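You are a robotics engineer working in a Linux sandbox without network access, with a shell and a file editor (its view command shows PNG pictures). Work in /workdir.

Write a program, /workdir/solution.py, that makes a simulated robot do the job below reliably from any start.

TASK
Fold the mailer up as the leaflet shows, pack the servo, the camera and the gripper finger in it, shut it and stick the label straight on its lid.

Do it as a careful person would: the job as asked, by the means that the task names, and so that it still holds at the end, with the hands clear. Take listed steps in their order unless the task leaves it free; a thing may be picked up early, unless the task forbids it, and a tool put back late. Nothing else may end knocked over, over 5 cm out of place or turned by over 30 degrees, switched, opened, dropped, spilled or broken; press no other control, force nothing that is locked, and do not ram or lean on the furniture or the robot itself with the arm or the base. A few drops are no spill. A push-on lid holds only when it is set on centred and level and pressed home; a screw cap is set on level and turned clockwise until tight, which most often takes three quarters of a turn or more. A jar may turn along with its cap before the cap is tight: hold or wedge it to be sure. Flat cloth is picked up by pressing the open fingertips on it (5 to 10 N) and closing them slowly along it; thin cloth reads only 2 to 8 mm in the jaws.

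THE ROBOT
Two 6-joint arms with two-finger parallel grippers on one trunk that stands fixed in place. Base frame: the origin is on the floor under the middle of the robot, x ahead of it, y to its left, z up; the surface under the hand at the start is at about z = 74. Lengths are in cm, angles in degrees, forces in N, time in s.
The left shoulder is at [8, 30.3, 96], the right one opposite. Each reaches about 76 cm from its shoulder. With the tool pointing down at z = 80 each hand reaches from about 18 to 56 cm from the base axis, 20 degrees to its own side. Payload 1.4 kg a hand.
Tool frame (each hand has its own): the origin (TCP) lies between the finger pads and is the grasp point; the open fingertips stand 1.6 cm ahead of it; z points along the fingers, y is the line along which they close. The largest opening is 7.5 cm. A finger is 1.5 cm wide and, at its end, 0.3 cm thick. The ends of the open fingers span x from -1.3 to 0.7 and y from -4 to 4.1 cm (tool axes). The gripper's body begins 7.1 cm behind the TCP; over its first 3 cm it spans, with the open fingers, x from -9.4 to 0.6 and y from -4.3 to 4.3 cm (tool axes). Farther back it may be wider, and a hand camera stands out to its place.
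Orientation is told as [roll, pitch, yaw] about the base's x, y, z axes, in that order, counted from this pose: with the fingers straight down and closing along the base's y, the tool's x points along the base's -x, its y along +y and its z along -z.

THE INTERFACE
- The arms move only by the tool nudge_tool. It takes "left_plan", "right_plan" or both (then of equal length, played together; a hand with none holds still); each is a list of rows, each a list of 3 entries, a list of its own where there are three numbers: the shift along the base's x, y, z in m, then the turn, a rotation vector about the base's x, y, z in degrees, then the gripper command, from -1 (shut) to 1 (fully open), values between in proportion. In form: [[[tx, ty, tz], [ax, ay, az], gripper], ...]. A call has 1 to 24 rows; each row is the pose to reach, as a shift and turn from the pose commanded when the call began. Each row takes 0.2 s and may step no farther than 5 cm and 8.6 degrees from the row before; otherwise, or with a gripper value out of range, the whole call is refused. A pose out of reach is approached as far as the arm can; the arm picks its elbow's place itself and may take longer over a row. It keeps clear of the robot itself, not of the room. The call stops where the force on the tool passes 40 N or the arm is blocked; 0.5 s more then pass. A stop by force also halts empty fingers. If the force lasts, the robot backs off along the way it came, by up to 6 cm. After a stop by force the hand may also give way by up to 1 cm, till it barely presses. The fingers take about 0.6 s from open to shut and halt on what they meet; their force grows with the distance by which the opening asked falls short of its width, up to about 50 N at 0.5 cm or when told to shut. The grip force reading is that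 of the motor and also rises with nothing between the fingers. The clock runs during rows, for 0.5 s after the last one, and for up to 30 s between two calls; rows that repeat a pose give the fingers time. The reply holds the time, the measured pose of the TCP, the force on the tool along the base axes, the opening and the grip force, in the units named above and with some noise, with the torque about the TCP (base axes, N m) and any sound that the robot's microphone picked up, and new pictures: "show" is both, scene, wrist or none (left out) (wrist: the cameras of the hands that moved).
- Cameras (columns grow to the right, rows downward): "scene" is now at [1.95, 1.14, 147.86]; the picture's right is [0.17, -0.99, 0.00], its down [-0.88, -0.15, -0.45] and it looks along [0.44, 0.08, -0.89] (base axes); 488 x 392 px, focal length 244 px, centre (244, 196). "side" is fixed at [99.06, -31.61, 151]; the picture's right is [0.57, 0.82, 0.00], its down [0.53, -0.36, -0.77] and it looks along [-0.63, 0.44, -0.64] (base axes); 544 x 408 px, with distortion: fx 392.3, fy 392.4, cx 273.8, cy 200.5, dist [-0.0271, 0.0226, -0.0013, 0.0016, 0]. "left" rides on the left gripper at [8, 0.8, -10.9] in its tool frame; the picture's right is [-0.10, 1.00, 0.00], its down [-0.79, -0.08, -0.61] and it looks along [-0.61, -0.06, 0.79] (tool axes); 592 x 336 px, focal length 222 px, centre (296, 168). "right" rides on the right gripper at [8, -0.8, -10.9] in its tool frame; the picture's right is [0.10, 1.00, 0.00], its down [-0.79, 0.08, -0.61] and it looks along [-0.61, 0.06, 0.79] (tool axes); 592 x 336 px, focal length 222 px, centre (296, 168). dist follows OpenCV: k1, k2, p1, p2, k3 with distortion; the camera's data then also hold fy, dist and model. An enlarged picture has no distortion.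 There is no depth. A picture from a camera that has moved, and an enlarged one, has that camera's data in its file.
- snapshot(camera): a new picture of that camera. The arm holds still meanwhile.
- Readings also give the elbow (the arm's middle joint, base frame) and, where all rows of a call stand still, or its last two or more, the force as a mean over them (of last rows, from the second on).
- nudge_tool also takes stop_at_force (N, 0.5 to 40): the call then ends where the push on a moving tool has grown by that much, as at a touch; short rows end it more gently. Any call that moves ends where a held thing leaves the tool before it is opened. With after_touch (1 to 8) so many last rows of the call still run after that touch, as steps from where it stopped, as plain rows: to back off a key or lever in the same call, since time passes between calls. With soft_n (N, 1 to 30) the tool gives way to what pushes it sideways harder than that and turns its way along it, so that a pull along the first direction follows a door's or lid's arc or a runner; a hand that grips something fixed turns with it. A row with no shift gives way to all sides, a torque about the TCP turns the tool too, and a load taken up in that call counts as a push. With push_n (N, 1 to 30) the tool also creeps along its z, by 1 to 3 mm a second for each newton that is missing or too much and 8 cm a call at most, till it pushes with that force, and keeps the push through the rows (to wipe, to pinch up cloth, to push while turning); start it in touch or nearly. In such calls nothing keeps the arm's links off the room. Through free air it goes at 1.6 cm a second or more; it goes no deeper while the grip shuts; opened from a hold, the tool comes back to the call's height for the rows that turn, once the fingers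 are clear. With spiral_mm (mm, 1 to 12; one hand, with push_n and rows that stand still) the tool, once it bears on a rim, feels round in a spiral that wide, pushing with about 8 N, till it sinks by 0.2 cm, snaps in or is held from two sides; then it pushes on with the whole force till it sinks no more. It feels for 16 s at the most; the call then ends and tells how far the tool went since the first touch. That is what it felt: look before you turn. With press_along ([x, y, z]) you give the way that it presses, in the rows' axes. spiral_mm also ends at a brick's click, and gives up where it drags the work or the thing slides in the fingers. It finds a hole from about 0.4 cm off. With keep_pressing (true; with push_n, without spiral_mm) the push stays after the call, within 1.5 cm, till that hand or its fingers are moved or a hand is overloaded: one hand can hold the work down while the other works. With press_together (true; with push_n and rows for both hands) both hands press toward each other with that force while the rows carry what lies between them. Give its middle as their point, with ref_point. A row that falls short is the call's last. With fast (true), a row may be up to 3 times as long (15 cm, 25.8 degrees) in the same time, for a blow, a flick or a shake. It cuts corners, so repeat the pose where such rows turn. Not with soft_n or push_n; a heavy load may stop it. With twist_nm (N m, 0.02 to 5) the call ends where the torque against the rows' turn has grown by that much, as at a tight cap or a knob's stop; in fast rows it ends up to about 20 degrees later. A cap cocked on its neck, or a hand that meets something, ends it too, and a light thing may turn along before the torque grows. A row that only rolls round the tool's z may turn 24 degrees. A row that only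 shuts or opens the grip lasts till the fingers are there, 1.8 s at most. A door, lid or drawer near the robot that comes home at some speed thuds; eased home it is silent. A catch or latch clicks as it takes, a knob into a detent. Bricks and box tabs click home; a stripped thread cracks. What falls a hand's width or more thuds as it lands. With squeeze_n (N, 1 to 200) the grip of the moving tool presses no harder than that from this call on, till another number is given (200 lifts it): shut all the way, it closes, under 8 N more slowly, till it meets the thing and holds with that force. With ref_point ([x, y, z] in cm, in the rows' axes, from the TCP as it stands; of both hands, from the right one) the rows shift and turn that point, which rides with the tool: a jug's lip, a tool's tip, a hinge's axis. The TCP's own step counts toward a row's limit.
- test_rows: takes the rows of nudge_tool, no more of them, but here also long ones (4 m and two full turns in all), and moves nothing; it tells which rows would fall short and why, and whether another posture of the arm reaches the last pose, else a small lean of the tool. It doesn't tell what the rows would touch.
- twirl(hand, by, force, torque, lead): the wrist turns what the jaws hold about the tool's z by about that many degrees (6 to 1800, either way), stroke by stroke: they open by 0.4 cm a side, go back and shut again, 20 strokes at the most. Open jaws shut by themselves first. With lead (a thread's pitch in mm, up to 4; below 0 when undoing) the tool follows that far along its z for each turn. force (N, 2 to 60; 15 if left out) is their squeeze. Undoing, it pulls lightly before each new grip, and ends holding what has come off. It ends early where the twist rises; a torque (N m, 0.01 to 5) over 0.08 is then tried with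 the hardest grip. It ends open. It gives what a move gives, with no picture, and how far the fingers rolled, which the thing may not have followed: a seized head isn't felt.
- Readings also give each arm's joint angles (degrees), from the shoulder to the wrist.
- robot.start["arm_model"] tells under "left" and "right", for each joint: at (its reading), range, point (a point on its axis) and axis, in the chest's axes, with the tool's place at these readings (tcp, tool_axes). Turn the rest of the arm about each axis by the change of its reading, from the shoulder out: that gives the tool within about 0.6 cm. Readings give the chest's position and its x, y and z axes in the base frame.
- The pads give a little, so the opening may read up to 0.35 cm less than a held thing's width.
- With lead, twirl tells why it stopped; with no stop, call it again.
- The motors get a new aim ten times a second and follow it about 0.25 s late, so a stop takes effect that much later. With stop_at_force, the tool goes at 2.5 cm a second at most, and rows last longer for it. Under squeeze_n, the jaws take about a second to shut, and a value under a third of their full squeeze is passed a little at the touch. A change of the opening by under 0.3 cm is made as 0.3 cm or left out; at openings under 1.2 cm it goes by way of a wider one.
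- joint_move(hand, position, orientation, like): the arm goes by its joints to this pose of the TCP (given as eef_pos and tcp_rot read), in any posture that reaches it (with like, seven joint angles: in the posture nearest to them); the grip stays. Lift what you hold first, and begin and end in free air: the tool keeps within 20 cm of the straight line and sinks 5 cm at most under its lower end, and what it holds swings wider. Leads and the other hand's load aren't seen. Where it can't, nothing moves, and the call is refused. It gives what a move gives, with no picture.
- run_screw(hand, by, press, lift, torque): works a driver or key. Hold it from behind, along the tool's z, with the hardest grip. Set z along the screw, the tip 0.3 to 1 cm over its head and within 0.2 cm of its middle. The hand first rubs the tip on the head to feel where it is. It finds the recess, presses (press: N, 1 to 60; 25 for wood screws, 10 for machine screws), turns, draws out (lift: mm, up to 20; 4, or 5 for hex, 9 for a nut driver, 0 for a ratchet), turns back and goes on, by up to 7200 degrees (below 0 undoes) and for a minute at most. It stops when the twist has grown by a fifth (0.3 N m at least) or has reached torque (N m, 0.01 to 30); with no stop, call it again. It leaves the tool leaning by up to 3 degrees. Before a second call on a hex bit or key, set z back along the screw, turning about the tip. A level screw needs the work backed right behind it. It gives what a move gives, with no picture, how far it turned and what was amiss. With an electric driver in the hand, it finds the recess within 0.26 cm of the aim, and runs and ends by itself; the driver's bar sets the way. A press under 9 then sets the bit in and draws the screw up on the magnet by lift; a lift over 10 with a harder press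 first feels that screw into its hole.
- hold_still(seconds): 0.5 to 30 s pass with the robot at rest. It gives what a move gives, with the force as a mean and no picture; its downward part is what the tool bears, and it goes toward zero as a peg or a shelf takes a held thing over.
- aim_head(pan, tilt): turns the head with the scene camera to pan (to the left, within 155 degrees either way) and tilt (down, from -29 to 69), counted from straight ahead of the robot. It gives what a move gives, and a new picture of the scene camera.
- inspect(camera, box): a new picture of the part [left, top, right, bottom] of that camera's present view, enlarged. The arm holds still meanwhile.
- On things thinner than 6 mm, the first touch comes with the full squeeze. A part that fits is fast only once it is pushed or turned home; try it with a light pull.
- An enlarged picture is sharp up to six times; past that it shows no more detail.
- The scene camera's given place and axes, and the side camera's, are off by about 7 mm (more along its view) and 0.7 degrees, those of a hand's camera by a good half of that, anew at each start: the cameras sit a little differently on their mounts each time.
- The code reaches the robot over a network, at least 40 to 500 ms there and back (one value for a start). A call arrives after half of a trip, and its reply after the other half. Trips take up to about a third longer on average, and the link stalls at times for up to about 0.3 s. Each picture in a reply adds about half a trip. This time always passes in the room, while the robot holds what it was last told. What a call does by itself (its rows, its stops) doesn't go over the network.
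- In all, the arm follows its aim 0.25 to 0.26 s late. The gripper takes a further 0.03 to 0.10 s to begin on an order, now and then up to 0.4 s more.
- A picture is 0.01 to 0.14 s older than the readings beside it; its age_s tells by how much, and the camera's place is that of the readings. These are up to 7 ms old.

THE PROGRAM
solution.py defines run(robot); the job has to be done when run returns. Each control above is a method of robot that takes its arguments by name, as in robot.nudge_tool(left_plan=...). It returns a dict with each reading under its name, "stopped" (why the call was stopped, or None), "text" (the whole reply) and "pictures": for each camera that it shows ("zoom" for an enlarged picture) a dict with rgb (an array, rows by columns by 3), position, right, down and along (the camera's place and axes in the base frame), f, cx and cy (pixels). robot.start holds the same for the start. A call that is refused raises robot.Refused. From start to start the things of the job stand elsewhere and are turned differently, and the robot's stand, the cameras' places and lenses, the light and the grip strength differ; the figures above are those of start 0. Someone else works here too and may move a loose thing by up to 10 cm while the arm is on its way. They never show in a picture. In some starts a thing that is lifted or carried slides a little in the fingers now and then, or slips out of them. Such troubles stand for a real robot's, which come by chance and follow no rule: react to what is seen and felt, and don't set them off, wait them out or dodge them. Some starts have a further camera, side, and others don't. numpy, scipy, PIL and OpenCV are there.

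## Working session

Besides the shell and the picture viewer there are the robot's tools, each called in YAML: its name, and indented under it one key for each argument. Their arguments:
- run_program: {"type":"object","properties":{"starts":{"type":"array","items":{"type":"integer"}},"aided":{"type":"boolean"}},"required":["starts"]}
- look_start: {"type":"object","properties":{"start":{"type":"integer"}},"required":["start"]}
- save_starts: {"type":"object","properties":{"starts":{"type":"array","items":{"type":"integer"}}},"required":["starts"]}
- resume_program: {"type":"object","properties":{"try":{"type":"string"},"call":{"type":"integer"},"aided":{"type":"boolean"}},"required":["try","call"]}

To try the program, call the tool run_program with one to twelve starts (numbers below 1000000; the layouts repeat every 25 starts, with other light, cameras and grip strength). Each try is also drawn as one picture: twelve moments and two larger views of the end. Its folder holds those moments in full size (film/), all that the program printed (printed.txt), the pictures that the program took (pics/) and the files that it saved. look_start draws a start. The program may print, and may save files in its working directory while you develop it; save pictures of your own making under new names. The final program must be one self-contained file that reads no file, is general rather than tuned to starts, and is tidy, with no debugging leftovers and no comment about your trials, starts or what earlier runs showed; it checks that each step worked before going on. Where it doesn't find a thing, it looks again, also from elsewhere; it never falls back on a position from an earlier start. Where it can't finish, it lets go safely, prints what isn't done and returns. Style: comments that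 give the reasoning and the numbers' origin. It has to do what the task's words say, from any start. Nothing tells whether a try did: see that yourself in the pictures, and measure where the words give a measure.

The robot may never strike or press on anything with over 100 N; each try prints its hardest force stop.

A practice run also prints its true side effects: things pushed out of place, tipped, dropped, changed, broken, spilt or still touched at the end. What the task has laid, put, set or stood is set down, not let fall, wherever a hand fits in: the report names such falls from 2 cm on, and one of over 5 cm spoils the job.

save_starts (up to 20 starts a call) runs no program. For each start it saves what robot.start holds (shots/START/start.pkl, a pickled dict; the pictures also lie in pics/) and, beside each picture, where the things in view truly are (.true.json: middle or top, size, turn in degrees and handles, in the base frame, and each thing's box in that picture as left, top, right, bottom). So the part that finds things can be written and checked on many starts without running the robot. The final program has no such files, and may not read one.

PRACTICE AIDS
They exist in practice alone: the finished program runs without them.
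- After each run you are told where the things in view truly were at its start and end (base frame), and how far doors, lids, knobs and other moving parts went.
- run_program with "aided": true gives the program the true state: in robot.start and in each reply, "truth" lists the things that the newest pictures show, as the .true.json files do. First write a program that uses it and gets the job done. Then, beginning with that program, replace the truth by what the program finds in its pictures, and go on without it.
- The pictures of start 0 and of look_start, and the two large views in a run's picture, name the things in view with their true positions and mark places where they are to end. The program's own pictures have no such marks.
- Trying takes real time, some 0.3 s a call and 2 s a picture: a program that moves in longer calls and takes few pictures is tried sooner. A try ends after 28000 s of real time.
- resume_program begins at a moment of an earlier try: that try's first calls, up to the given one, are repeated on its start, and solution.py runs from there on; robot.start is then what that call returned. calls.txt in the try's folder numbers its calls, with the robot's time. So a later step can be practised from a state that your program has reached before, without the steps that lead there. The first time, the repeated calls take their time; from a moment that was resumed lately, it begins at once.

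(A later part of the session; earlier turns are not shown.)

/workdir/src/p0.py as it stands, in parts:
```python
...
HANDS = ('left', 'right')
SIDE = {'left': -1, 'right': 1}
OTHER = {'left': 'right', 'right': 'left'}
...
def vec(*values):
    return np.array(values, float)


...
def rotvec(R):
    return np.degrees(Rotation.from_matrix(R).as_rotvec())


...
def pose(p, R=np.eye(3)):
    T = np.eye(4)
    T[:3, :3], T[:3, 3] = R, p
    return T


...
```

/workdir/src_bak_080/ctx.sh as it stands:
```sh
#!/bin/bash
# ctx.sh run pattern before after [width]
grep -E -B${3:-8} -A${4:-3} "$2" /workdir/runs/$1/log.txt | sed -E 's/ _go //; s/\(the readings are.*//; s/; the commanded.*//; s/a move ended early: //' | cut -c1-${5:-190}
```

```bash
cd /workdir/src; cat p6.py; cat extra.py; cat harness.py
```

```text
# ---------------------------------------------------------------- packing, shutting, labelling

TRIES = 3           # for each step
LID_TOP = 6.9       # of the shut lid
# The right arm's postures, as joint angles, with its fingers level and with them pointing down.
WRIST_LEVEL, WRIST_DOWN = (10, 10, 140, -50, 12, 105), (20, 27, 99, 30, 70, -61)
LABEL_U = 2.5       # where the leaflet shows the label on the lid, its long side from front to back


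def on_lid(lid, back=0, lift=0):
    """A point `back` from the lid's front crease and `lift` over it, with the lid that far down from upright."""
    return vec(0, 6.15, 6.95) + (11.94 - back) * vec(0, -sin(lid), cos(lid)) + lift * vec(0, cos(lid), sin(lid))


def on_flap(lid, bend, radius):
    return on_lid(lid) + radius * vec(0, -sin(lid + bend), cos(lid + bend))


class Job(Folder):
    """Packs the box, shuts it and labels it."""

    label_in_hand = False

    def in_box(self, frame):
        return np.all(np.abs(apply(inv(self.M), frame[:3, 3])[:2]) < (9, 6))

    def pack(self, name):
        u = BERTHS[name][0]
        for _ in range(5):
            self.centre_box()
            self.find_spare(name, self.spares[name][:2, 3])
            if self.in_box(self.spares[name]):
                return
            way = self.packing_grip(name, self.spares[name])
            if way is None:
                self.set_aside(name, footprint(self.M, [box(-20, 20, -14, 14)]))
            elif self.take(name, way):
                break
        else:
            raise Failed(f'the {name} could not be taken')
        _, near, v = way

        def berth(side=u):
            return self.M @ flat(side, v, 0, CARD)

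        # High up, the hand keeps away from the lid as far as the spare's front end allows.
        held = inv(grip_frame(name, np.eye(4), way[0]))
        front_end = v + min(apply(held, raised(outline, 0))[:, 1].min() for outline in SPARES[name]['outline'])
        offset = max(-2.5, -5 - front_end)
        # Low over the table for as long as can be; then over the side wall and in.
        self.carry(over(berth(-17), near, 0, 3.5, -2), swing=8)
        self.look()
        self.carry([over(berth(-16), near, 0, OVER_WALL, -2.5), over(berth(0.8 * u), near, 0, OVER_WALL, offset)])
        if self.look():
            self.carry(over(berth(0.8 * u), near, 0, OVER_WALL, offset))
        self.carry(over(berth(), near, 0, 3, 0.25 * offset), step=2.5)
        self.check_follows('left', most=1.2)
        gap = self.set_down(berth(), near)
        self.spares[name] = berth() @ held
        self.go(left=[over(berth(0.8 * u), near, gap, 9, -2.5), over(berth(-15), near, gap, 12, -4)])

    def check_packed(self):
        """All three must lie inside; one that is seen elsewhere on the table is packed again."""
        self.centre_box()
        view = self.zoom(self.M[:3, 3] + 2 * Z, 15)
        for name in SPARES:
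            score, frame = spot_spare(view, name, self.M[:2, 3] - 11, self.M[:2, 3] + 11)
            if score < LIKELY or not self.in_box(frame):
                self.pack(name)

    def wing(self, hand, bend, gap, back=0, push=0, lid=0, out=42):
        s = SIDE[hand]
        frame = self.M @ about(vec(0, 6.15, 6.95), U, lid)
        point = s * (8.72 + 4.4 * cos(bend)), 6.15 - 4.4 * sin(bend), 15.1
        return aim(frame, point, turn(Z, -s * bend) @ lean(hand, out, 0, 90), gap, tip=TCP).but(back=back, push=-push * Z)

    def bend_wings(self):
        """Both hands turn the wings in, and by them lower the lid till they enter the box."""
        self.go(**{h: self.at([SIDE[h] * 21, 2, 22], lean(h, 35, 0, 70), 3.5) for h in HANDS}, step=4.5, swing=8)
        self.approach(lambda: {h: self.wing(h, 0, 3.5, 7) for h in HANDS})
        self.both(self.wing, [(0, 3.5)])
        self.both(self.wing, [(0, 0)], hold=2)
        for hand in HANDS:
            self.check_grip(hand)
        self.both(self.wing, [(bend, 0, 0, 1) for bend in (20, 35, 55, 70, 82, 94)], step=1.5)
        self.folds.update(each('wing', 90))
        self.both(self.wing, [(94, 0, 0, 2.5, lid) for lid in (5, 10, 15, 20, 25, 30, 34, 38)], step=1.5)
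        self.folds['lid'] = 38
        self.check_follows(*HANDS)

    def backstop(self, push=0, off=0, z=4.5, u=1):
        """The left hand behind the back wall, which keeps the box from sliding away."""
        return self.at([u, 6.75 + off, z], lean('left', 45, -10, 90), 0, [0, -push, 0])

    def bend_flap(self):
        """The right hand takes the tuck flap from the side and bends it down; the left lets go of its wing."""
        def flap(lid, bend, gap, back=0, push=(0, 0)):
            along = vec(0, -sin(lid + bend), cos(lid + bend))
            dip = np.interp(lid + bend, [38, 65, 100], [4.5, 3, 1.5])
            R = turn(Z, -1.5 * back) @ tool(vec(-cos(dip), 0, -sin(dip)), along)
            return self.at(on_flap(lid, bend, 3.6) + (8.3 + back) * U, R, gap, [0, push[0], -push[1]], TCP)

        def let_go(hand):
            self.go(**{hand: self.wing(hand, 90, 1.5, lid=38)}, hold=1)
            self.go(**{hand: self.wing(hand, 90, 1.5, 3.3, lid=38, out=34)})

        self.go(right=self.wing('right', 91, 0, lid=38), left=self.wing('left', 93, 0, push=5, lid=38))
        let_go('right')
        self.go(right=self.at([16, -7, 15], lean('right', 25, 50, 20), 3))
        self.go(right=self.arms.by_joints('right', flap(38, 0, 3, 6), WRIST_LEVEL))
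        self.go(right=flap(38, 0, 3))
        self.pinch('right', flap(38, 0, 0))
        self.go(right=flap(38, 0, 0, push=(0, 1)), left=self.wing('left', 91, 0, lid=38))
        let_go('left')
        self.go(left=[self.at([-16, -7, 14], lean('left', 25, 45, 25), 3), self.at([-15, 7, 12], lean('left', 35, 0, 80), 0),
                      self.backstop(0, 1.5, 8, -1.5), self.backstop(0, 0.8), self.backstop(0, 0.1)])
        for lid, bend, push in ((40, 22, 2), (42, 50, 2), (42, 75, 2), (42, 104, 2), (40, 75, 1), (38, 52, 0)):
            self.go(right=flap(lid, bend, 0, push=(push, push / 2)), left=self.backstop(0.8 * push),
                    step=1.5, hold=1, trim=0.6)
        self.check_grip('right')
        self.go(right=flap(37, 49, 2.5), left=self.backstop(0, 0.3), hold=2)
        self.go(right=flap(37, 49, 2.5, 8))
        self.folds.update(lid=35, flap=46)

    def look_at_lid(self):
        """The lid stands edge on to the scene camera, so the right hand looks from the side.

        Tells whether the flap's tip is behind the front wall.
        """
        self.go(right=self.arms.by_joints('right', self.at([21, -4, 19], lean('right', 14, 12, 90), 7.5), WRIST_DOWN))
        self.look()
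        self.folds = likeliest_folds(self.snap('right'), self.M, self.folds, {'lid': (24, 90), 'flap': (12, 126)})
        tip = on_flap(self.folds['lid'], self.folds['flap'], 6.16)
        return tip[1] > -7 and tip[2] < 8

    def tuck_flap(self):
        """One finger on the flap and one on the lid steer the flap behind the front wall."""
        def astride(lid, bend, radius=4.3, lift=0, push=(0, 0), more=0):
            lower = on_flap(lid, bend, radius) + (0.14 + more) * vec(0, cos(lid + bend), sin(lid + bend))
            span = on_lid(lid, 2.6, 0.14 + lift + more) - lower
            gap, near = min(7.5, norm(span)), max(12, heading(span[1:]))
            return self.at(lower + vec(1, gap / 2 * cos(near), gap / 2 * sin(near)), lean('right', 12, near, 90),
                           gap, [0, push[0], -push[1]])

        for _ in range(3):
            if self.look_at_lid():
                return
            lid, bend = self.folds['lid'], self.folds['flap']
            if lid > 58:
                raise Failed('the flap lies outside the front wall')
            self.go(right=astride(lid, bend, lift=2).but(back=5), left=self.backstop(0, 0.1))
            self.go(right=astride(lid, bend, lift=2).but(back=1), trim=0.6)
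            for low, flap, *more in ((38, 50, 4.3, 2, (0, 0.5)), (41, 65, 4.3, 1.5, (0.5, 1.5)),
                                     (44, 80, 4.3, 0.8, (1.5, 2.5)), (46, 95, 4.3, 0.3, (2.5, 2.5)),
                                     (48, 108, 4.3, 0, (3, 2.5)), (51, 118, 4.3, 0, (2.5, 2.5)), (58, 118, 4.2, 0, (2, 3)),
                                     (64, 116, 3.9, 0, (2, 3)), (70, 112, 3.3, 0, (2, 3))):
                self.go(right=astride(max(low, lid), flap, *more), left=self.backstop(0.6 * more[2][0]),
                        step=0.7, hold=1, trim=0.6)
            self.go(right=astride(70, 112, 3.3, more=0.8), left=self.backstop(0, 0.5), hold=2)
            self.go(right=astride(70, 112, 3.3, more=1.5).but(back=5, shift=6 * Z))
            self.folds.update(lid=64, flap=108)
        raise Failed('the flap does not go behind the front wall')

    def press_lid(self):
        def finger(lid, push, lift=0):
            return self.at(on_lid(lid, 2, 0) + vec(1, 0, 0.2 + lift), lean('right', 20, 10, 90), 0, [0, 0, -push])

        lid = self.folds['lid']
        self.go(right=[finger(lid, 0, 6), finger(lid, 0, 1)], left=self.backstop(0, 0.5))
        self.go(right=[finger(max(lid, low), push) for low, push in ((72, 2), (80, 4), (88, 6), (90, 15))], step=0.7, hold=2)
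        self.folds.update(lid=90, flap=90)
        shut = self.arms.miss('right')[2] < 0.4
        self.go(right=[finger(90, 0), finger(90, 0, 6)], left=[self.backstop(0, 1), self.backstop(0, 1.5, 10, -5)], ramp=5)
        self.go(left=self.at([-19, -4, 17], lean('left', 20, 20, 70), 2), step=4.5)
        if not (self.look_at_lid() and shut and self.folds['lid'] > 83):
            raise Failed('the lid is not shut')
        self.folds.update(lid=90, flap=90)

    def take_label(self):
        """The lower finger lifts the label's free end; then the fingers shut on it and peel it off."""
        def low(v, z, gap):
            return aim(self.label, vec(0, v, z) + gap / 2 * vec(0, cos(33), sin(33)), lean('right', 0, 33, 90), gap)

        if self.label_in_hand:
            return
        for _ in range(3):
            self.find_label()
            self.go(right=[low(-6, 11, 4), low(-6.5, 4, 4)], step=4.5, swing=8, hold=1)
            # The hand's own camera tells where the label lies to the fingers, also in height.
            seen, share = fit_label(self.snap('right'), self.label, 0.1)
            if share > 0.4:
                break
            self.go(right=low(-6, 11, 4))
            self.park('right')
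        else:
            raise Failed('the hand\'s camera does not see the label')
        self.label = seen
        self.go(right=low(-5.4, -1.2, 4))
        self.go(right=low(-5.2, -1.2, 4), trim=0.8)
        self.go(right=low(-3.3, -1.2, 4), step=0.5, trim=0.6)
        self.go(right=[low(-3.1, -0.3, 4), low(-2.6, 0.4, 4)], step=0.3, trim=0.6)
        self.go(right=[low(-2.5, 0.4, gap) for gap in (3.3, 2.6, 2, 1.4, 0.8, 0)], hold=2, trim=0.3)
        self.go(right=[low(v, z, 0) for v, z in ((-2.2, 1.5), (-1.3, 3), (-0.3, 4.5), (0.5, 6))], step=0.5)
        self.label_in_hand = True
        self.go(right=low(0.5, 10, 0), step=1.5)

    def stick_label(self):
        """Lays the label's far end on the lid, pins it there with the left hand, lets go and dabs it down."""
        def holding(v, z, gap=0):
            return aim(self.M @ pose([LABEL_U, 0, LID_TOP]) @ amend, vec(0, v, z) + gap / 2 * vec(0, cos(68), sin(68)),
                       lean('right', 0, 68, 90), gap)

        def dab(v, z, push=0, u=LABEL_U):
            return self.at([u, v, LID_TOP + z], lean('left', 30, -5, 90), 0, [0, 0, -push])

        amend = np.eye(4)
        self.go(right=self.at([18, -3, 18], lean('right', 0, 45, 90), 0))
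        self.look()
        self.approach(lambda: dict(right=holding(-1.8, 6), left=dab(5, 7, u=-11)))
        for _ in range(3):
            self.go(right=holding(-1.8, 4.6), trim=0.8, hold=1)
            # The label may lie askew in the fingers. It hangs by 29 degrees, its middle 2.4 from the fingertips.
            straight = self.M @ pose([LABEL_U, -1.8, LID_TOP + 4.6], turn(U, -29)) @ pose([0, 2.4, 0])
            seen, share = spot_held_label(self.zoom(straight[:3, 3], 10), straight)
            if share < 0.3:
                self.label_in_hand = False
                raise Failed('the label is not in the hand')
            u, _, yaw = place(inv(self.M) @ seen)
            if abs(u - LABEL_U) < 0.5 and abs(yaw) < 1.5:
                break
            amend = flat(0, 0, -yaw, 0) @ pose([LABEL_U - u, 0, 0]) @ amend
        for v, z in ((-1.75, 2.4), (-2.05, 1.3), (-2.15, 0.6)):
            self.go(right=holding(v, z), step=0.4, trim=0.6)
        self.go(left=[dab(5, 7, u=-5), dab(3, 3), dab(3, 0.5)], step=2)
        self.go(left=dab(3, 0, 4), step=0.3, hold=1)
        self.label_in_hand = False
        self.go(right=holding(-2.15, 0.6, 1), hold=2)
        self.go(right=holding(-5.5, 0.9, 1), step=0.5)
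        self.go(right=self.at([12, -7, 13], lean('right', 0, 50, 90), 1), step=2)
        # Wiping would drag the box along.
        last = 3
        for v in (0.5, -1.5, -3.2):
            self.go(left=[dab(last, 1), dab(v, 1), dab(v, 0, 6)], step=1, ramp=3, hold=1)
            last = v
        self.go(left=[dab(last, 0), dab(last, 5), dab(0, 9, u=-15)])
        self.park()
        frame, share = fit_label(self.zoom(apply(self.M, [0, 0, LID_TOP]), 13), self.M @ pose([LABEL_U, 0, LID_TOP]), 0.003)
        if share < 0.4:
            raise Failed('the label is not on the lid')

    def back_off(self):
        """Takes all force off, puts back a spare that is held, and draws both hands back along their fingers."""
        for hand in HANDS:
            self.arms.aim[hand] = Aim(self.arms.true(hand), self.arms.aim[hand].gap)
        with suppress(Failed):
            self.put_back()
        for hand in HANDS:
            now = self.arms.aim[hand]
            gap = 0 if hand == 'right' and self.label_in_hand else min(7.5, self.arms.gap(hand) + 1.2)
            with suppress(Failed):
                self.go(**{hand: now.but(gap=gap)}, hold=2, options=dict(squeeze_n=200))
        for hand in HANDS:
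            now = self.arms.aim[hand]
            for way in (now.but(back=5), now.but(back=5, shift=6 * Z)) if now.T[2, 3] < TABLE + 20 else ():
                with suppress(Failed):
                    self.go(**{hand: way})
        with suppress(Failed):
            self.park()

    def steps(self):
        """What is to be done, each with the moves that do it. A step that fails is begun anew."""
        def side(hand):
            return [partial(move, hand) for move in (self.raise_side_wall, self.roll_inner_wall, self.seat_inner_wall)]

        return [('measuring the blank', [self.calibrate]), ('finding the things', [self.survey]),
                ('laying the blank straight', [self.lay_straight, self.calibrate_in_place, self.lay_straight]),
                ('bending the inner walls', [self.bend_inner_walls]),
                ('raising the front wall', [self.raise_front_wall]),
                *((f'folding the {h} front ear', [partial(self.fold_front_ear, h)]) for h in HANDS[::-1]),
                ('folding the back ears', [self.fold_back_ears]),
                ('folding the right side', [self.raise_back_wall, *side('right'), self.change_holder]),
                ('folding the left side', [self.hold_right_wall, *side('left'), self.slide_box]),
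                *((f'packing the {name}', [partial(self.pack, name)]) for name in SPARES),
                ('checking what is packed', [self.check_packed]),
                ('bending the wings', [self.bend_wings]), ('bending the flap', [self.bend_flap]),
                ('shutting the lid', [self.tuck_flap, self.press_lid]), ('sticking the label on', [self.take_label, self.stick_label])]


def run(robot):
    job = Job(robot)
    steps = job.steps()
    for done, (what, moves) in enumerate(steps):
        for _ in range(TRIES):
            try:
                for move in moves:
                    move()
                break
            except (Failed, robot.Refused) as trouble:
                print(f'Trouble in {what}: {trouble}.')
                with suppress(robot.Refused):
                    job.back_off()
        else:
            print('Not done: ' + ', '.join(what for what, _ in steps[done:]) + '.')
            return
    print('The mailer is folded, packed, shut and labelled.')
def seat(self, hand):
    s = SIDE[hand]
    def palm(z, gap, push, near=54):
        return self.at([s * 9.5, -3.2, z], lean(hand, 0, near), gap, [-s, 0, -push], PALM)
    self.arms.heard = ''
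    self.go(**{hand: palm(7.3, 1.7, 10, 52)}, step=0.5, hold=1)
    for i in range(9):
        clicked='click' in self.arms.heard
        with suppress(Stopped):
            self.go(**{hand: [palm(7.3, 0, 21, near) for near in (54, 49, 59, 54)]}, ramp=3, swing=3, options=dict(squeeze_n=13))
        with suppress(Stopped):
            self.go(**{hand: [palm(7.2, 1.25, 22), palm(7.2, 1.25, 29)]}, ramp=3, hold=3)
        if clicked: break
    self.go(**{hand: palm(7.5, 2.5, 0)}, ramp=5, options=dict(squeeze_n=200))
    raise Failed('end')
Job.seat_inner_wall=seat


# ======== development harness
import pickle,glob,os,time,traceback,sys
np.set_printoptions(legacy='1.25',suppress=True,precision=1,linewidth=250)
LOG=open('log.txt','w',buffering=1)
def log(*a): print(*a,file=LOG)
SHORT={'mailer front wall':'F','mailer back wall':'B','mailer lid':'lid','mailer tuck flap':'flap'}
MINE={'front':'F','back':'B','lid':'lid','flap':'flap'}
for sd in HANDS:
    for a,m,b_ in (('front ear','front ear','fe'),('back ear','back ear','be'),('outer wall','wall','o'),('wall top','rim','t'),('inner wall','inner','i'),('lid wing','wing','w')):
        SHORT[f'mailer {sd} {a}']=MINE[f'{sd} {m}']=sd[0].upper()+b_
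class Proxy:
    def __init__(s,robot,n=0): s.robot=robot; s.start=robot.start; s.Refused=robot.Refused; s.n=n; s.truth={}; s.shown={}; s.t=0; s.pics=[]; s.text=''
    def __getattr__(s,name):
        def f(**k):
            r=getattr(s.robot,name)(**k); s.n+=1; s.t=r.get('t',s.t)
            for t in r.get('truth') or []: s.truth[t['name']]=t
            s.text=s.text*(name=='joint_move')+' '.join(l[:110] for l in r['text'].split('\n') if l and not l.startswith(('t:','left_','right_','chest','head','left joints allow','right joints allow','truth','taken','stops so')) and 'times; it has' not in l and 'Enlarged' not in l)
            for c,p in (r.get('pictures') or {}).items(): s.pics.append((s.n,c,p))
            return r
        return f
    def news(s):
        o=''
        for k,t in s.truth.items():
            if k in SHORT:
                if abs(t['now']-s.shown.get(k,0))>2.5: s.shown[k]=t['now']; o+=f" {SHORT[k]}={t['now']:.0f}"
            elif k in ('mailer','label',*SPARES):
                v=vec(*t['centre'],t['yaw']/4,t['tilt']/4)
                if np.abs(v-s.shown.get(k,0)).max()>0.35: s.shown[k]=v; o+=f" {k[:3].upper()}({v[0]:.1f},{v[1]:.1f},{v[2]-74:.1f},{t['yaw']:.0f}"+(f",t{t['tilt']})" if t['tilt'] else ')')
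        return o
def caller():
    return ''
    names=[f.name for f in traceback.extract_stack() if f.name not in ('go','both','against','<lambda>','caller','look','approach','pinch','carry','dev_run','run','<module>','attempt','take_','step')]
    return names[-1][:14] if names else ''
def _go(self,**k):
    P=self.arms.robot
    try: return Bench.go(self,**k)
    finally:
        o=''; F=self.M if self.M is not None else AHEAD
        for h in HANDS:
            if h in k:
                R=F[:3,:3].T; f=lambda v,p:','.join(f'{x:.{p}f}' for x in v)
                o+=f" {h[0]}[{f(apply(inv(F)@self.arms.true(h),self.arms.aim[h].tip),1)}] e[{f(R@self.arms.miss(h),1)}] F[{f(R@self.arms.force(h),0)}] g{self.arms.gap(h):.2f}"
        log(P.n,caller(),o.replace('-0.0','0').replace('0.0','0').replace('-0,','0,').replace('-0]','0]'),P.news(),P.text)
Job.go=_go
def _look(self,loose=None):
    P=self.arms.robot; moved=Bench.look(self,loose); t=P.truth.get('mailer')
    err=place(self.M)-[*t['centre'][:2],t['yaw']] if t else np.zeros(3); err[2]=wrap(err[2])
    log(P.n,'LOOK',place(self.M),'err',err,'n',self.dbg,'moved' if moved else '',{MINE[k]:round(self.folds.get(k,0)) for k in loose or ()} or '')
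    return moved
_fit=fit_mailer
def fit_mailer(*a,**k):
    r=_fit(*a,**k); Job.dbg=r[2]; return r
Job.look=_look
_lal=Job.look_at_lid
def lal(self):
    r=_lal(self); log('   LID',self.folds['lid'],self.folds['flap'],r); return r
Job.look_at_lid=lal
_spot=spot_spare
def spot_spare(view,name,low,high):
    s,F=_spot(view,name,low,high); t=PROXY.truth.get(name)
    err=place(F)-[*t['centre'][:2],t['yaw']] if t else np.zeros(3); err[2]=wrap(err[2])
    log(PROXY.n,'SPOT',name,f'{s:.2f}',place(F),'err',err); return s,F
_fl=fit_label
def fit_label(view,frame,rise):
    F,s=_fl(view,frame,rise); t=PROXY.truth.get('label')
    log(PROXY.n,'LABEL',f'{s:.2f}',place(F),f'{F[2,3]:.2f}',(t['centre'],t['yaw']) if t else ''); return F,s
_fr=fit_robot
def fit_robot(models,scene,shots,touches,M):
    r=_fr(models,scene,shots,touches,M); log('TOUCH',vec(*[(r[0][h].forward(q)@inv(models[h].forward(q))@T@pose(TIP))[2,3]-74.28 for h,q,T in touches])); t=PROXY.truth.get('mailer')
    log('CAL',place(r[2]),(t['centre'],t['yaw']) if t else '',r[3],{h:models[h].at-r[0][h].at for h in HANDS}); return r
def dev_run(robot,resume=None,until=None,tries=1,shots=()):
    """resume: (run folder, step number)"""
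    global PROXY
    first=(0,0); states={}; key=lambda k:k if isinstance(k,tuple) else (k,0)
    if resume:
        states=pickle.load(open(f'/workdir/runs/{resume[0]}/states.pkl','rb')); states={key(k):v for k,v in states.items()}; first=key(resume[1]); n,blob=states[first]; states={k:v for k,v in states.items() if k<=first}
        PROXY=Proxy(robot,n); job=Job.__new__(Job); d=pickle.loads(blob); arms=Arms.__new__(Arms); arms.__dict__=d.pop('arms'); job.__dict__=d; job.arms=arms; arms.robot=PROXY
        if 'left_eef_pos' in robot.start: arms.reply=robot.start
        def rebuild(cls,dd): o=cls.__new__(cls); o.__dict__=dd; return o
        arms.model={h:rebuild(Chain,c) for h,c in arms.model.items()}; arms.chain={h:rebuild(Chain,c) for h,c in arms.chain.items()}; arms.aim={h:rebuild(Aim,c) for h,c in arms.aim.items()}
        job.overview=job.overview and rebuild(View,job.overview)
    else: PROXY=Proxy(robot); job=Job(PROXY)
    job.dbg=0
    def keep(i):
        d=dict(job.__dict__); a=dict(job.arms.__dict__); a.pop('robot'); a['reply']={k:v for k,v in a['reply'].items() if k!='pictures'}
        for k in ('model','chain','aim'): a[k]={h:v.__dict__ for h,v in a[k].items()}
        d['arms']=a; d['overview']=job.overview and job.overview.__dict__; d.pop('dbg',0)
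        states[i]=(PROXY.n,pickle.dumps(d)); pickle.dump(states,open('states.pkl','wb'))
    del job.dbg
    try:
        for i,(what,moves) in enumerate(job.steps()):
            if i<first[0]: continue
            if i==until: keep((i,0)); break
            for k in range(tries):
                try:
                    for j,move in enumerate(moves):
                        if k==0 and (i,j)<first: continue
                        if (i,j) not in states or k==0: keep((i,j))
                        log(f'=== {i},{j} {what} call {PROXY.n} t {PROXY.t:.0f}',time.strftime('%H:%M:%S'))
                        move()
                    break
                except (Failed,robot.Refused) as e:
                    log('FAILED',repr(e)); 
                    if k==tries-1: raise
                    job.back_off()
        log(f'=== end call {PROXY.n} t {PROXY.t:.0f}',time.strftime('%H:%M:%S'))
    except Exception as e:
        log(traceback.format_exc()[-700:] if not isinstance(e,Failed) else ''); print('STOP',repr(e))
    log('STATE',' '.join(f"{SHORT[k]}={t['now']:.0f}" for k,t in PROXY.truth.items() if k in SHORT))
def shot(job,cam='side',margin=13,at=(0,0,4),name=''):
    P=job.arms.robot; pic=P.robot.snapshot(camera=cam)['pictures'][cam]; P.n+=1
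    if cam in ('side','scene'):
        v=View(pic); c=v.project(apply(job.M,at)); h,w=pic['rgb'].shape[:2]; r=margin*v.f/norm(apply(job.M,at)-v.T[:3,3])
        b=[c[0]-r,c[1]-r*h/w,c[0]+r,c[1]+r*h/w]; pic=P.inspect(camera=cam,box=[int(max(x,0)) for x in b])['pictures']['zoom']
    cv2.imwrite(f'z{P.n:03d}_{cam}{name}.png',(255*(pic['rgb'][:,:,::-1]/255.)**0.65).astype(np.uint8))
```

```bash
cd /workdir/src; sed -n 1,175p p2.py; cat dry.py; cat fake.py | head -120
```

```text
# ---------------------------------------------------------------- the mailer's shape

CARD = 0.28    # its thickness


def box(u0, u1, v0, v1):
    return [(u0, v0), (u1, v0), (u1, v1), (u0, v1)]


def cut_panels():
    """name: (parent, a point on the crease, the crease's axis, outline), measured on the blank."""
    def mirrored(half):
        return half + [(-u, v) for u, v in half[::-1]]

    panels = {
        'floor': (None, None, None, box(-9.83, 9.83, -6.15, 6.15)),
        'front': ('floor', (0, -6.15), (-1, 0),
                  mirrored([(9.49, -6.15), (9.49, -12.97), (1.1, -12.97), (0.78, -12.2), (0.1, -11.87)])),
        'back': ('floor', (0, 6.15), (1, 0), box(-9.49, 9.49, 6.15, 12.95)),
        'lid': ('back', (0, 12.95), (1, 0), box(-8.72, 8.72, 12.95, 24.89)),
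        'flap': ('lid', (0, 24.89), (1, 0),
                 mirrored([(8.22, 24.89), (8.22, 28.8), (7.92, 29.93), (7.1, 30.75), (6, 31.05)]))}
    ear = [(9.49, 6.45), (14.9, 6.45), (15.28, 6.85), (15.28, 11.17), (12.75, 12.52), (9.49, 12.78)]
    wing = [(8.72, 13.2), (10, 13.45), (11.3, 14.15), (12.4, 15.05), (13.6, 16.6), (14.6, 18.2),
            (14.6, 22.15), (8.72, 24.2)]
    inner = [(17.31, 5.9), (24, 5.55), (24, 4.4), (24.25, 4.2), (24.25, 2.2), (24, 2)]
    for hand, s in SIDE.items():
        for name, parent, crease, outline in (
                ('front ear', 'front', 9.49, [(u, -v) for u, v in ear]),
                ('back ear', 'back', 9.49, ear),
                ('wing', 'lid', 8.72, wing),
                ('wall', 'floor', 9.83, box(9.83, 16.64, -6.28, 6.28)),
                ('rim', f'{hand} wall', 16.64, box(16.64, 17.31, -5.9, 5.9)),
                ('inner', f'{hand} rim', 17.31, inner + [(u, -v) for u, v in inner[::-1]])):
            panels[f'{hand} {name}'] = parent, (s * crease, 0), (0, -s), [(s * u, v) for u, v in outline]
    return panels


PANELS = cut_panels()
OUTLINES = [np.array(panel[3], float) for panel in PANELS.values()]


def folded(M, folds):
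    """The frames of all panels, for a floor at M and creases bent by `folds`."""
    frames = {}
    for name, (parent, point, axis, _) in PANELS.items():
        frames[name] = M if parent is None else frames[parent]
        if folds.get(name):
            frames[name] = frames[name] @ about(vec(*point, CARD / 2), vec(*axis, 0), folds[name])
    return np.array(list(frames.values()))


def along_edges(outlines, spacing=0.6):
    """Points along the outlines' longer edges: the outline's number, the point, the edge's way."""
    found = []
    for i, outline in enumerate(outlines):
        for a, b in zip(outline, np.roll(outline, -1, 0)):
            length = norm(b - a)
            if length > 0.9:
                found += [(i, *(a + s * unit(b - a)), 0, *unit(b - a), 0)
                          for s in np.linspace(0.3, length - 0.3, int(length / spacing))]
    found = np.array(found)
    return found[:, 0].astype(int), found[:, 1:4], found[:, 4:]


EDGE_PANEL, EDGE_POINT, EDGE_WAY = along_edges(OUTLINES)


def carried(frames, panel, points):
    return np.einsum('nij,nj->ni', frames[panel, :3, :3], points) + frames[panel, :3, 3]


def raised(outline, z):
    return np.c_[outline, np.full(len(outline), z)]


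def paint(image, corners, value=1):
    """Fills a polygon whose corners are given in pixels from the picture's corner."""
    cv2.fillPoly(image, [np.round(np.clip(corners - 0.5, -4000, 4000) * 16).astype(np.int32)], value, shift=4)


# ---------------------------------------------------------------- pictures

class View:
    """A picture, with colours evened out by the green table top, and its camera's pose."""

    def __init__(self, picture):
        self.given = pose(picture['position'], np.c_[picture['right'], picture['down'], picture['along']])
        self.T, self.f, self.centre = self.given, picture['f'], vec(picture['cx'], picture['cy'])
        rgb = cv2.GaussianBlur(picture['rgb'].astype(np.float32), (0, 0), 0.7) + 4
        red, blue = rgb[..., 0] / rgb[..., 1], rgb[..., 2] / rgb[..., 1]
        top = (red < 0.92) & (red > 0.72) & (blue < 0.97) & (blue > 0.76) & (rgb[..., 1] > 50)
        # In neutral light the top has 0.83 of its green in red and 0.86 in blue; card 1.2 and 0.75.
        known = top.mean() > 0.02
        self.red = red * (0.83 / np.median(red[top]) if known else 1)
        self.blue = blue * (0.86 / np.median(blue[top]) if known else 1)
        self.light = rgb[..., 1] / (np.median(rgb[..., 1][top]) if known else 130)

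    def project(self, points, T=None):
        seen = apply(inv(self.T if T is None else T), points)
        return seen[..., :2] / np.maximum(seen[..., 2:], 1) * self.f + self.centre

    def on_level(self, pixels, z):
        """Where the rays through these pixels meet the level z."""
        rays = np.insert((pixels - self.centre) / self.f, 2, 1, axis=-1) @ self.T[:3, :3].T
        return self.T[:3, 3] + rays * (z - self.T[2, 3]) / np.minimum(rays[..., 2:], -0.05)

    def sample(self, image, pixels, order=1):
        return map_coordinates(image, [pixels[..., 1] - 0.5, pixels[..., 0] - 0.5], order=order, cval=np.nan)

    def colours(self, pixels=None):
        """Masks by colour; bounds lie midway between the colours, grey being (1, 1)."""
        red, blue, light = (c if pixels is None else self.sample(c, pixels)
                            for c in (self.red, self.blue, self.light))
        grey = (red > 0.92) & (red < 1.12) & (blue > 0.9)
        return {'seen': ~np.isnan(red),
                'table': (red < 0.92) & (red > 0.7) & (blue < 0.96) & (light > 0.4),
                'card': (red > 1.1) & (red < 1.55) & (blue < 0.88) & (blue > 0.55) & (light > 0.15),
                'yellow': (red > 1) & (red < 1.45) & (blue < 0.55) & (light > 0.5),
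                'orange': (red > 1.55) & (light > 0.25),
                'silver': grey & (light > 0.6),
                'white': grey & (light > 1.05),
                'dark': light < 0.55}

    def from_above(self, chart):
        return self.colours(self.project(chart.points()))

    def silhouette(self, frames):
        shape = np.zeros(self.red.shape, np.uint8)
        for T, outline in zip(frames, OUTLINES):
            for z in (0, CARD):
                paint(shape, self.project(apply(T, raised(outline, z))))
        return shape.astype(np.float32)

    def fingertip(self, guess):
        """The apex of a dark finger that rises from below within 16 pixels of the guess."""
        u, v = np.round(guess).astype(int) - 16
        window = self.light[v:v + 40, u:u + 33]
        behind, finger = np.median(window[:5]), np.percentile(window[-10:], 15)
        if behind < 1.8 * finger:
            return None
        parts = cv2.connectedComponents((window < (behind + finger) / 2).astype(np.uint8))[1]
        rows, columns = np.nonzero(parts == np.bincount(parts[-1][parts[-1] > 0], minlength=2).argmax())
        top = rows.min()
        pointed = top >= 3 and (rows < top + 4).sum() <= 30
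        return vec(u + columns[rows < top + 3].mean() + 0.5, v + top) if pointed else None

    def card_edges(self, frames, reach):
        """Where the mailer's outline passes from card to table, within `reach` pixels.

        Gives the panel and the point on it, the pixel found and the outline's normal there.
        """
        shape = self.silhouette(frames)
        low, high, ahead = (self.project(carried(frames, EDGE_PANEL, EDGE_POINT + d))
                            for d in (0, CARD * Z, 0.05 * EDGE_WAY))
        normal = (ahead - low)[:, ::-1] * [-1, 1]
        normal /= np.linalg.norm(normal, axis=1)[:, None] + 1e-9
        mid = (low + high) / 2
        margin = 3 + np.abs(((high - low) * normal).sum(1))[:, None] / 2
        normal[self.sample(shape, mid + margin * normal) > 0.5] *= -1
        upper = ((high - low) * normal).sum(1) > 0
        pixel = np.where(upper[:, None], high, low)
        outer = (self.sample(shape, pixel - 3 * normal) > 0.5)
        for d in (2, 3.5, 5):
            outer &= self.sample(shape, pixel + d * normal) < 0.5
        which = np.flatnonzero(outer)
        steps = np.arange(-reach - 3, reach + 3.01, 0.5)
        line = pixel[which, None] + steps[:, None] * normal[which, None]
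        colour = self.colours(line)
        # A crossing has card 3 px on its inner side and table 3 px on its outer side.
        crossing = colour['card'][:, :-12] & colour['table'][:, 12:]
        green = 1 / (1 + self.sample(self.red, line))
        found, offset = [], []
        for i in np.flatnonzero(crossing.any(1)):
# kinematic dry run of the whole job with vision replaced by the truth: dry.py layouts [-v] [-u until]
import sys,os,pickle,time,traceback
sys.path.insert(0,'/workdir/src'); sys.path.insert(0,'/workdir/dev')
import fake
from lay import truth
from scipy.spatial import cKDTree
exec(''.join(open(f'/workdir/src/p{i}.py').read() for i in range(7)))
EDGES=[19.5,20,30,20,21,21,20.5,22,21.5,18,19,18,19.5,19,27,20.5,31.5,20,19.5,19,25,21,25.5,18.5,24.5]
verbose='-v' in sys.argv; until=int(sys.argv[sys.argv.index('-u')+1]) if '-u' in sys.argv else 99
class Dry(Job):
    def calibrate(s,*a):
        if a: return s.park()
        T=s.T; s.M=flat(*T['mailer']['centre'][:2],T['mailer']['yaw']); s.park()
    def survey(s):
        T=s.T; s.edge=EDGES[s.n]; s.spares={k:flat(*T[k]['centre'][:2],T[k]['yaw']) for k in SPARES}; s.label=flat(*T['label']['centre'][:2],T['label']['yaw'],81.5)
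        s.fixtures[:,:31]=PLATE
        v=View(s.arms.robot.start['pictures']['scene']); c=v.from_above(ROOM); P=ROOM.points()
        # leaflet: white cells at the back left, extended to the left
        w=cv2.morphologyEx((c['silver']&(c['white'])&(P[...,0]>50)&(P[...,1]>5)).astype(np.uint8),cv2.MORPH_OPEN,np.ones((3,3)))
        x,y=LEAF[s.n]; s.fixtures*=0; s.raise_fixtures((P[...,0]>x)&(P[...,1]>y)|(P[...,1]>YMAX[s.n]))
    def look(s,loose=None):
        for k in loose or (): s.folds.setdefault(k,0)
        return False
    def find_spare(s,*a): pass
    def find_label(s): pass
    def snap(s,c): pass
    def zoom(s,*a): pass
    def check_grip(s,*a): pass
    def check_packed(s): pass
    def look_at_lid(s):
        s.go(right=s.arms.by_joints('right', s.at([21, -4, 19], lean('right', 14, 12, 90), 7.5), WRIST_DOWN)); return s.folds['lid']>60
    def check_follows(s,*a,**k): pass
    def set_aside(s,name,k):
        was=place(s.spares[name]); Job.set_aside(s,name,k); print('   aside',name,was,'->',place(s.spares[name]))
    def stroke(s,route):
        was=place(s.M); Job.stroke(s,route); print('   stroke',was,'->',place(s.M))
    def take(s,name,way,**k):
        s.cur=name; print('   take',name,way); return Job.take(s,name,way)
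    def seat_inner_wall(s,h):
        s.click=True; Job.seat_inner_wall(s,h)
LEAF={0:(58,10),1:(60,12),2:(73,13),3:(59,14),4:(62,9),5:(64,21),6:(60,2),7:(62,14),8:(63,2),9:(55,11),10:(57,18),11:(55,0),12:(60,11),13:(58,6),14:(69,11),15:(61,8),16:(73,10),17:(58,0),18:(59,11),19:(58,9),20:(66,14),21:(61,7),22:(67,18),23:(57,21),24:(66,13)}
YMAX=[62,58,55,63,56,70,50,60,49,59,67,48,60,52,59,54,57,48,58,57,63,54,66,70,61]
spot_spare=lambda v,name,lo,hi:(3.5,J.spares[name])
fit_label=lambda v,f,r:(f,1)
spot_held_label=lambda v,f:(f,1)
CLOUD=[]
for o in OUTLINES:
    g=np.stack(np.meshgrid(np.arange(o[:,0].min(),o[:,0].max()+.01,.4),np.arange(o[:,1].min(),o[:,1].max()+.01,.4)),-1).reshape(-1,2)
    CLOUD.append(raised(np.array([p for p in g if cv2.pointPolygonTest(o.astype(np.float32),tuple(map(float,p)),True)>-0.02]),.14))
def watch(h,parts,T,gap):
    out=[]
    if J.label is None: return out
    H=J.heights(0,(),mailer=False)
    for k,p in parts.items():
        u=ROOM.at(H,p); d=(p[:,2]-TABLE-u)[(u>0)&(u!=PLATE)]
        if len(d) and d.min()<0.3 and k not in('upper',): out.append((f'{h[0]} {k}-fixture',d.min()))
        if k not in('fa','fb') and p[:,2].min()<TABLE+1 and k!='upper': out.append((f'{h[0]} {k}-table',p[:,2].min()-TABLE))
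    if verbose:
        pts=np.vstack([apply(F,c) for F,c in zip(folded(J.M,J.folds),CLOUD)]); ids=np.concatenate([[i]*len(c) for i,c in enumerate(CLOUD)]); tree=cKDTree(pts)
        for k,p in parts.items():
            if k in('fa','fb'): p=p[np.linalg.norm(p-apply(T,[0,0,1.6]),axis=1)>3+gap/2]
            d,i=tree.query(p,distance_upper_bound=0.5)
            if d.min()<0.5: out.append((f'{h[0]} {k}-{list(PANELS)[ids[i[d.argmin()]]]}',d.min()))
    return out
for n in eval(sys.argv[1]):
    R=fake.Fake(n); R.watch=watch; R.check='-q' not in sys.argv; J=Dry(R); J.T=truth(n); J.n=n; print('#### layout',n)
    if '-r' in sys.argv: R.rec=[]
    call=J.arms.call
    def c(name,**k):
        r=call(name,**k); J.arms.heard+='click'
        if getattr(J,'cur',None) and r['left_finger_gap']<0.1: J.arms.reply=dict(r,left_finger_gap=3)
        return r
    J.arms.call=c
    try:
        for i,(what,step) in enumerate(J.steps()):
            if i>=until: break
            R.what=what
            if verbose or R.check: print('  =',what,R.n,round(R.r['t']))
            for m in step: m()
        print('   ok',R.n,round(R.r['t']),'work',place(J.work))
    except Failed as e: print('   FAILED',what,e,[f.name for f in traceback.extract_tb(e.__traceback__)][1:-3],traceback.extract_tb(e.__traceback__)[-5].line if len(traceback.extract_tb(e.__traceback__))>4 else '')
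    if '-r' in sys.argv: pickle.dump(R.rec,open('/tmp/rec.pkl','wb'))
# kinematic stand-in for the robot: checks reach, hand-hand and hand-body clearance
import sys,pickle,os,runpy,json,glob,numpy as np
sys.path.insert(0,'/workdir/dev')
from base import *
import hand
from lay import truth
np.set_printoptions(legacy='1.25',suppress=True,precision=1,linewidth=200)
class Fake:
    class Refused(Exception): pass
    def __init__(s,n):
        s.start=pickle.load(open(f'/workdir/shots/{n}/start.pkl','rb')); s.start['truth']=list(truth(n).values()); s.r=dict(s.start); s.r['text']=''; s.n=0; s.fake=n
        s.ch={h:Chain(s.start['arm_model'][h],np.array(s.start['chest position'])) for h in HANDS}
        s.T={h:pose(s.r[h+'_eef_pos'],from_rpy(s.r[h+'_tcp_rot'])) for h in HANDS}
        s.q={h:np.array(s.r[h+'_joint angles'])[[0,1,3,4,5,6]] for h in HANDS}; s.watch=None; s.check=True
    def nudge_tool(s,left_plan=None,right_plan=None,**k):
        s.r=dict(s.r); s.n+=1; T0=dict(s.T); N=len(left_plan or right_plan); worst={}
        for i in range(N):
            for h,pl in (('left',left_plan),('right',right_plan)):
                if pl is None: continue
                d,a,g=pl[i]; T=pose(T0[h][:3,3]+100*np.array(d),from_rotvec(a)@T0[h][:3,:3]); q,e=s.ch[h].solve(T,s.q[h])
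                if e>0.1: print('ROW SHORT',s.n,h,i,T[:3,3].round(1),q.round(0),e)
                s.T[h],s.q[h]=T,q
                s.r[h+'_eef_pos']=T[:3,3].tolist(); s.r[h+'_tcp_rot']=to_rpy(T[:3,:3]).tolist(); s.r[h+'_joint angles']=np.insert(q,2,0).tolist(); s.r[h+'_finger_gap']=3.75*(g+1)
            if hasattr(s,'__dict__') and 'rec' in s.__dict__: s.rec.append((s.what,s.n,dict(s.T),dict(s.q),{h:s.r[h+'_finger_gap'] for h in HANDS}))
            if s.check and (N-1-i)%3==0:
                A={h:hand.arm(h,s.q[h],s.r[h+'_finger_gap']) for h in HANDS}; found=[]
                if np.linalg.norm(s.T['left'][:3,3]-s.T['right'][:3,3])<45:
                    d=hand.dist(A['left'],A['right'])
                    if d[0]<3: found.append((f'hands {d[1]}-{d[2]}',d[0]))
                for h,pl in (('left',left_plan),('right',right_plan)):
                    if pl is None: continue
                    for kp,p in A[h].items():
                        db=np.hypot(np.maximum(p[:,0]-15,0),np.maximum(p[:,2]-89.5,0)).min()
                        if db<1 and kp not in('upper','fore'): found.append((f'{h[0]} {kp}-beam',db))
                    m=np.minimum(s.q[h]-s.ch[h].range[:,0],s.ch[h].range[:,1]-s.q[h])
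                    if s.q[h][2]<50: found.append((f'{h[0]} elbow',s.q[h][2]))
                    if m.min()<5: found.append((f'{h[0]} J{m.argmin()+1}',m.min()))
                    if s.watch: found+=s.watch(h,A[h],s.T[h],s.r[h+'_finger_gap'])
                for kk,d in found: worst[kk]=min(worst.get(kk,99),d)
        if worst: print('  ',s.n,' '.join(f'[{k} {d:.1f}]' for k,d in worst.items()))
        s.r['t']+=0.5+0.2*N
        return s.r
    def __getattr__(s,n):
        if n.startswith('__'): raise AttributeError(n)
        def f(**k):
            s.n+=1; r=dict(s.r); r['pictures']=dict(s.start['pictures'],zoom=s.start['pictures']['scene']); return r
        return f
if __name__=='__main__':
    os.makedirs('/tmp/dry',exist_ok=True); os.chdir('/tmp/dry')
    R=Fake(int(sys.argv[1])); runpy.run_path('/workdir/solution.py')['run'](R); print('dry ok',R.r['t'])
```

```bash
cd /workdir; cat dev/hand.py; cat /tmp/sel.py; cat src/ctx.sh; cat src/off.py; ls runs | tail -20
```

```text
from base import *
import pickle
from scipy.spatial import cKDTree
ST=pickle.load(open('/workdir/shots/9/start.pkl','rb'))
CH={h:Chain(ST['arm_model'][h],np.array(ST['chest position'])) for h in HANDS}
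def boxpts(lo,hi,s=0.7):
    g=np.stack(np.meshgrid(*[np.linspace(a,b,max(2,int((b-a)/s)+1)) for a,b in zip(lo,hi)],indexing='ij'),-1).reshape(-1,3)
    return g[((np.abs(g-lo)<1e-6)|(np.abs(g-hi)<1e-6)).any(1)]
def cyl(a,b,r,s=1.0):
    a=np.array(a,float);b=np.array(b,float);d=unit(b-a);x=unit(np.cross(d,[0.3,0.5,0.8]));y=np.cross(d,x)
    t=np.linspace(0,2*np.pi,int(6.3*r/s),endpoint=False)
    ring=np.outer(np.cos(t),x)+np.outer(np.sin(t),y)
    return np.vstack([a+l*d+r*ring for l in np.linspace(0,np.linalg.norm(b-a),int(np.linalg.norm(b-a)/s)+2)]+[e+k*r*ring for e in (a,b) for k in (0,.35,.7)])
def finger(sg,gap):
    P=[]
    for z in np.arange(1.6,-7.1,-0.4):
        x0=np.interp(-z,[-1.6,-1.2,3.4,4.5,7.1],[-0.4,-1.0,-5,-9.4,-9.4]); th=np.interp(-z,[-1.6,7.1],[0.3,1.8])
        for x in np.linspace(x0,0.65,max(3,int((0.65-x0)/0.5))): P+=[(x,sg*gap/2,z),(x,sg*(gap/2+th),z)]
    return np.array(P)
def parts(h,gap=0):
    s=1 if h=='left' else -1
    return dict(fa=finger(1,gap),fb=finger(-1,gap),body=boxpts(vec(-9.4,-4.3,-10.1),vec(0.6,4.3,-7.1)),motor=cyl([-4.4,0,-10],[-4.4,0,-19],3.2),
                cam=boxpts(vec(6.3,s*0.8-2.1,-14.5),vec(10.3,s*0.8+2.1,-10.5)),stalk=cyl([0,0,-11],[7,0,-13],1))
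def arm(h,q,gap=0):
    T,p,a=CH[h].forward(q); o={k:apply(T,v) for k,v in parts(h,gap).items()}
    o['fore']=cyl(p[2],p[3],3.8,1.5); o['upper']=cyl(p[1],p[2],4,1.5); o['w4']=cyl(p[3]-3.5*a[3],p[3]+3.5*a[3],3.3); o['w5']=cyl(p[4]-3*a[4],p[4]+6*a[4],3.5)
    return o
def dist(A,B):
    best=(99,)
    for kb,b in B.items():
        t=cKDTree(b)
        for ka,a in A.items():
            d=t.query(a)[0].min()
            if d<best[0]: best=(round(d,1),ka,kb)
    return best
import sys,pickle; sys.path.insert(0,'/workdir/dev')
from base import *
import hand
from scipy.spatial import cKDTree
rec=pickle.load(open('/tmp/rec.pkl','rb')); print(len(rec)); best={}
for what,n,T,q,g in rec[::3]:
    A={h:hand.arm(h,q[h],g[h]) for h in HANDS}
    if np.linalg.norm(T['left'][:3,3]-T['right'][:3,3])<30:
        L=np.vstack(list(A['left'].values())); R=np.vstack(list(A['right'].values())); d,i=cKDTree(R).query(L[::2],distance_upper_bound=8); k=d.argmin()
        if d[k]<best.get((what,'hh'),(7,))[0]: best[what,'hh']=(d[k],n,T,q,g,unit(L[::2][k]-R[i[k]]))
    for h in HANDS:
        p=np.vstack([v for k,v in A[h].items() if k not in('upper','fore')]); d=np.hypot(np.maximum(p[:,0]-15,0),np.maximum(p[:,2]-89.5,0)).min()
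        if d<best.get((what,h),(7,))[0]: best[what,h]=(d,n,T,q,g,vec(-1,0,0))
for k,v in best.items(): print(k,round(v[0],1),v[1],v[5].round(1))
pickle.dump(best,open('/tmp/best.pkl','wb'))
#!/bin/bash
# ctx.sh run pattern before after [width]
grep -m${6:-99} -E -B${3:-8} -A${4:-3} "$2" /workdir/runs/$1/log.txt | sed -E 's/ _go //; s/\(the readings are.*//; s/; the commanded.*//; s/a move ended early: //' | cut -c1-${5:-190}
"""offline access to a run's pictures"""
import pickle,json,sys
from PIL import Image
exec(''.join(open(f'/workdir/src/p{i}.py').read() for i in range(7)))
np.set_printoptions(legacy='1.25',suppress=True,precision=1,linewidth=250)
def state(run,key):
    n,blob=pickle.load(open(f'/workdir/runs/{run}/states.pkl','rb'))[key]
    job=Job.__new__(Job); d=pickle.loads(blob); arms=Arms.__new__(Arms); arms.__dict__=d.pop('arms'); job.__dict__=d; job.arms=arms
    def rebuild(cls,dd): o=cls.__new__(cls); o.__dict__=dd; return o
    arms.model={h:rebuild(Chain,c) for h,c in arms.model.items()}; arms.chain={h:rebuild(Chain,c) for h,c in arms.chain.items()}; arms.aim={h:rebuild(Aim,c) for h,c in arms.aim.items()}
    job.overview=job.overview and rebuild(View,job.overview); return job
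def pic(job,run,name,like=None):
    p=json.load(open(f'/workdir/runs/{run}/pics/{name}.json')); p['rgb']=np.array(Image.open(f'/workdir/runs/{run}/pics/{name}.png').convert('RGB'))
    cam=name.split('_')[1]; cam='scene' if cam=='zoom' else cam
    v=View(p); v.rgb=p['rgb']; v.T=v.given@job.mount[cam]
    if cam in HANDS:
        s=SIDE[cam]; C=pose([8,-0.8*s,-10.9],np.c_[unit([0.1*s,1,0]),unit([-0.79,0.08*s,-0.61]),unit([-0.61,0.06*s,0.79])])
        m=job.arms.model[cam]; q=m.solve(v.given@inv(C),m.at if like is None else np.array(like,float),100)[0]
        v.T=job.arms.chain[cam].forward(q)@inv(m.forward(q))@v.T
    return v
def draw(v,M,folds,zoom=2):
    c=v.colours(); im=v.rgb.copy(); im[c['card']]=im[c['card']]//2+[120,0,0]; im[c['table']]=im[c['table']]//2+[0,100,0]
    im=cv2.resize(im,None,fx=zoom,fy=zoom)
    for T,o in zip(folded(M,folds),OUTLINES): cv2.polylines(im,[np.round(v.project(apply(T,raised(o,0)))*zoom).astype(np.int32)],True,(255,255,0))
    return im[:,:,::-1]
081_start112
081_start114
081_start116
081_start120
081_start121
081_start122
082_start127
082_start129
082_start130
082_start132
082_start133
082_start135
082_start136
082_start139
082_start141
082_start146
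082_start147
082_start149
083_start149
084_start135
```

```bash
cd /workdir/src; cp extra.py extra_seat.txt; cat > /tmp/mar.py <<'E'
import pickle,numpy as np
exec(open('/workdir/src/p0.py').read())
def run(robot):
    best=pickle.load(open('/tmp/best.pkl','rb')); r=robot.start
    def read(h):
        R=Rotation.from_euler('xyz',r[h+'_tcp_rot'],degrees=True).as_matrix(); return pose(r[h+'_eef_pos'],R@np.diag([-1,1,-1]))
    T0={h:read(h) for h in HANDS}
    def row(h,T,g): return [((T[:3,3]-T0[h][:3,3])/100).tolist(),rotvec(T[:3,:3]@T0[h][:3,:3].T).tolist(),float(np.clip(g/3.75-1,-1,1))]
    for k,(d,n,T,q,g,dr) in best.items():
        if d>4.5: continue
        offs=np.arange(4,-4.1,-0.5)
        if k[1]=='hh':
            plans={h+'_plan':[row(h,pose(-SIDE[h]*(vec(0,8,0)))@T[h],g[h])]+[row(h,pose(-SIDE[h]*o/2*dr)@T[h],g[h]) for o in offs] for h in HANDS}
        else:
            h=k[1]; o_=OTHER[h]
            plans={h+'_plan':[row(h,pose(vec(8,0,5))@T[h],g[h])]+[row(h,pose(vec(o,0,0))@T[h],g[h]) for o in offs], o_+'_plan':[row(o_,pose(vec(30,-SIDE[o_]*40,100),T0[o_][:3,:3]),0)]*(len(offs)+1)}
        try: t=robot.test_rows(**plans)['text']
        except robot.Refused as e: t='REFUSED '+str(e)
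        print(k,round(d,1),'|',' '.join(l for l in t.split('\n') if not l.startswith(('t:','left_','right_','chest','head')))[:420])
E
cp /tmp/mar.py ../solution.py
```

```text
(no output)
```

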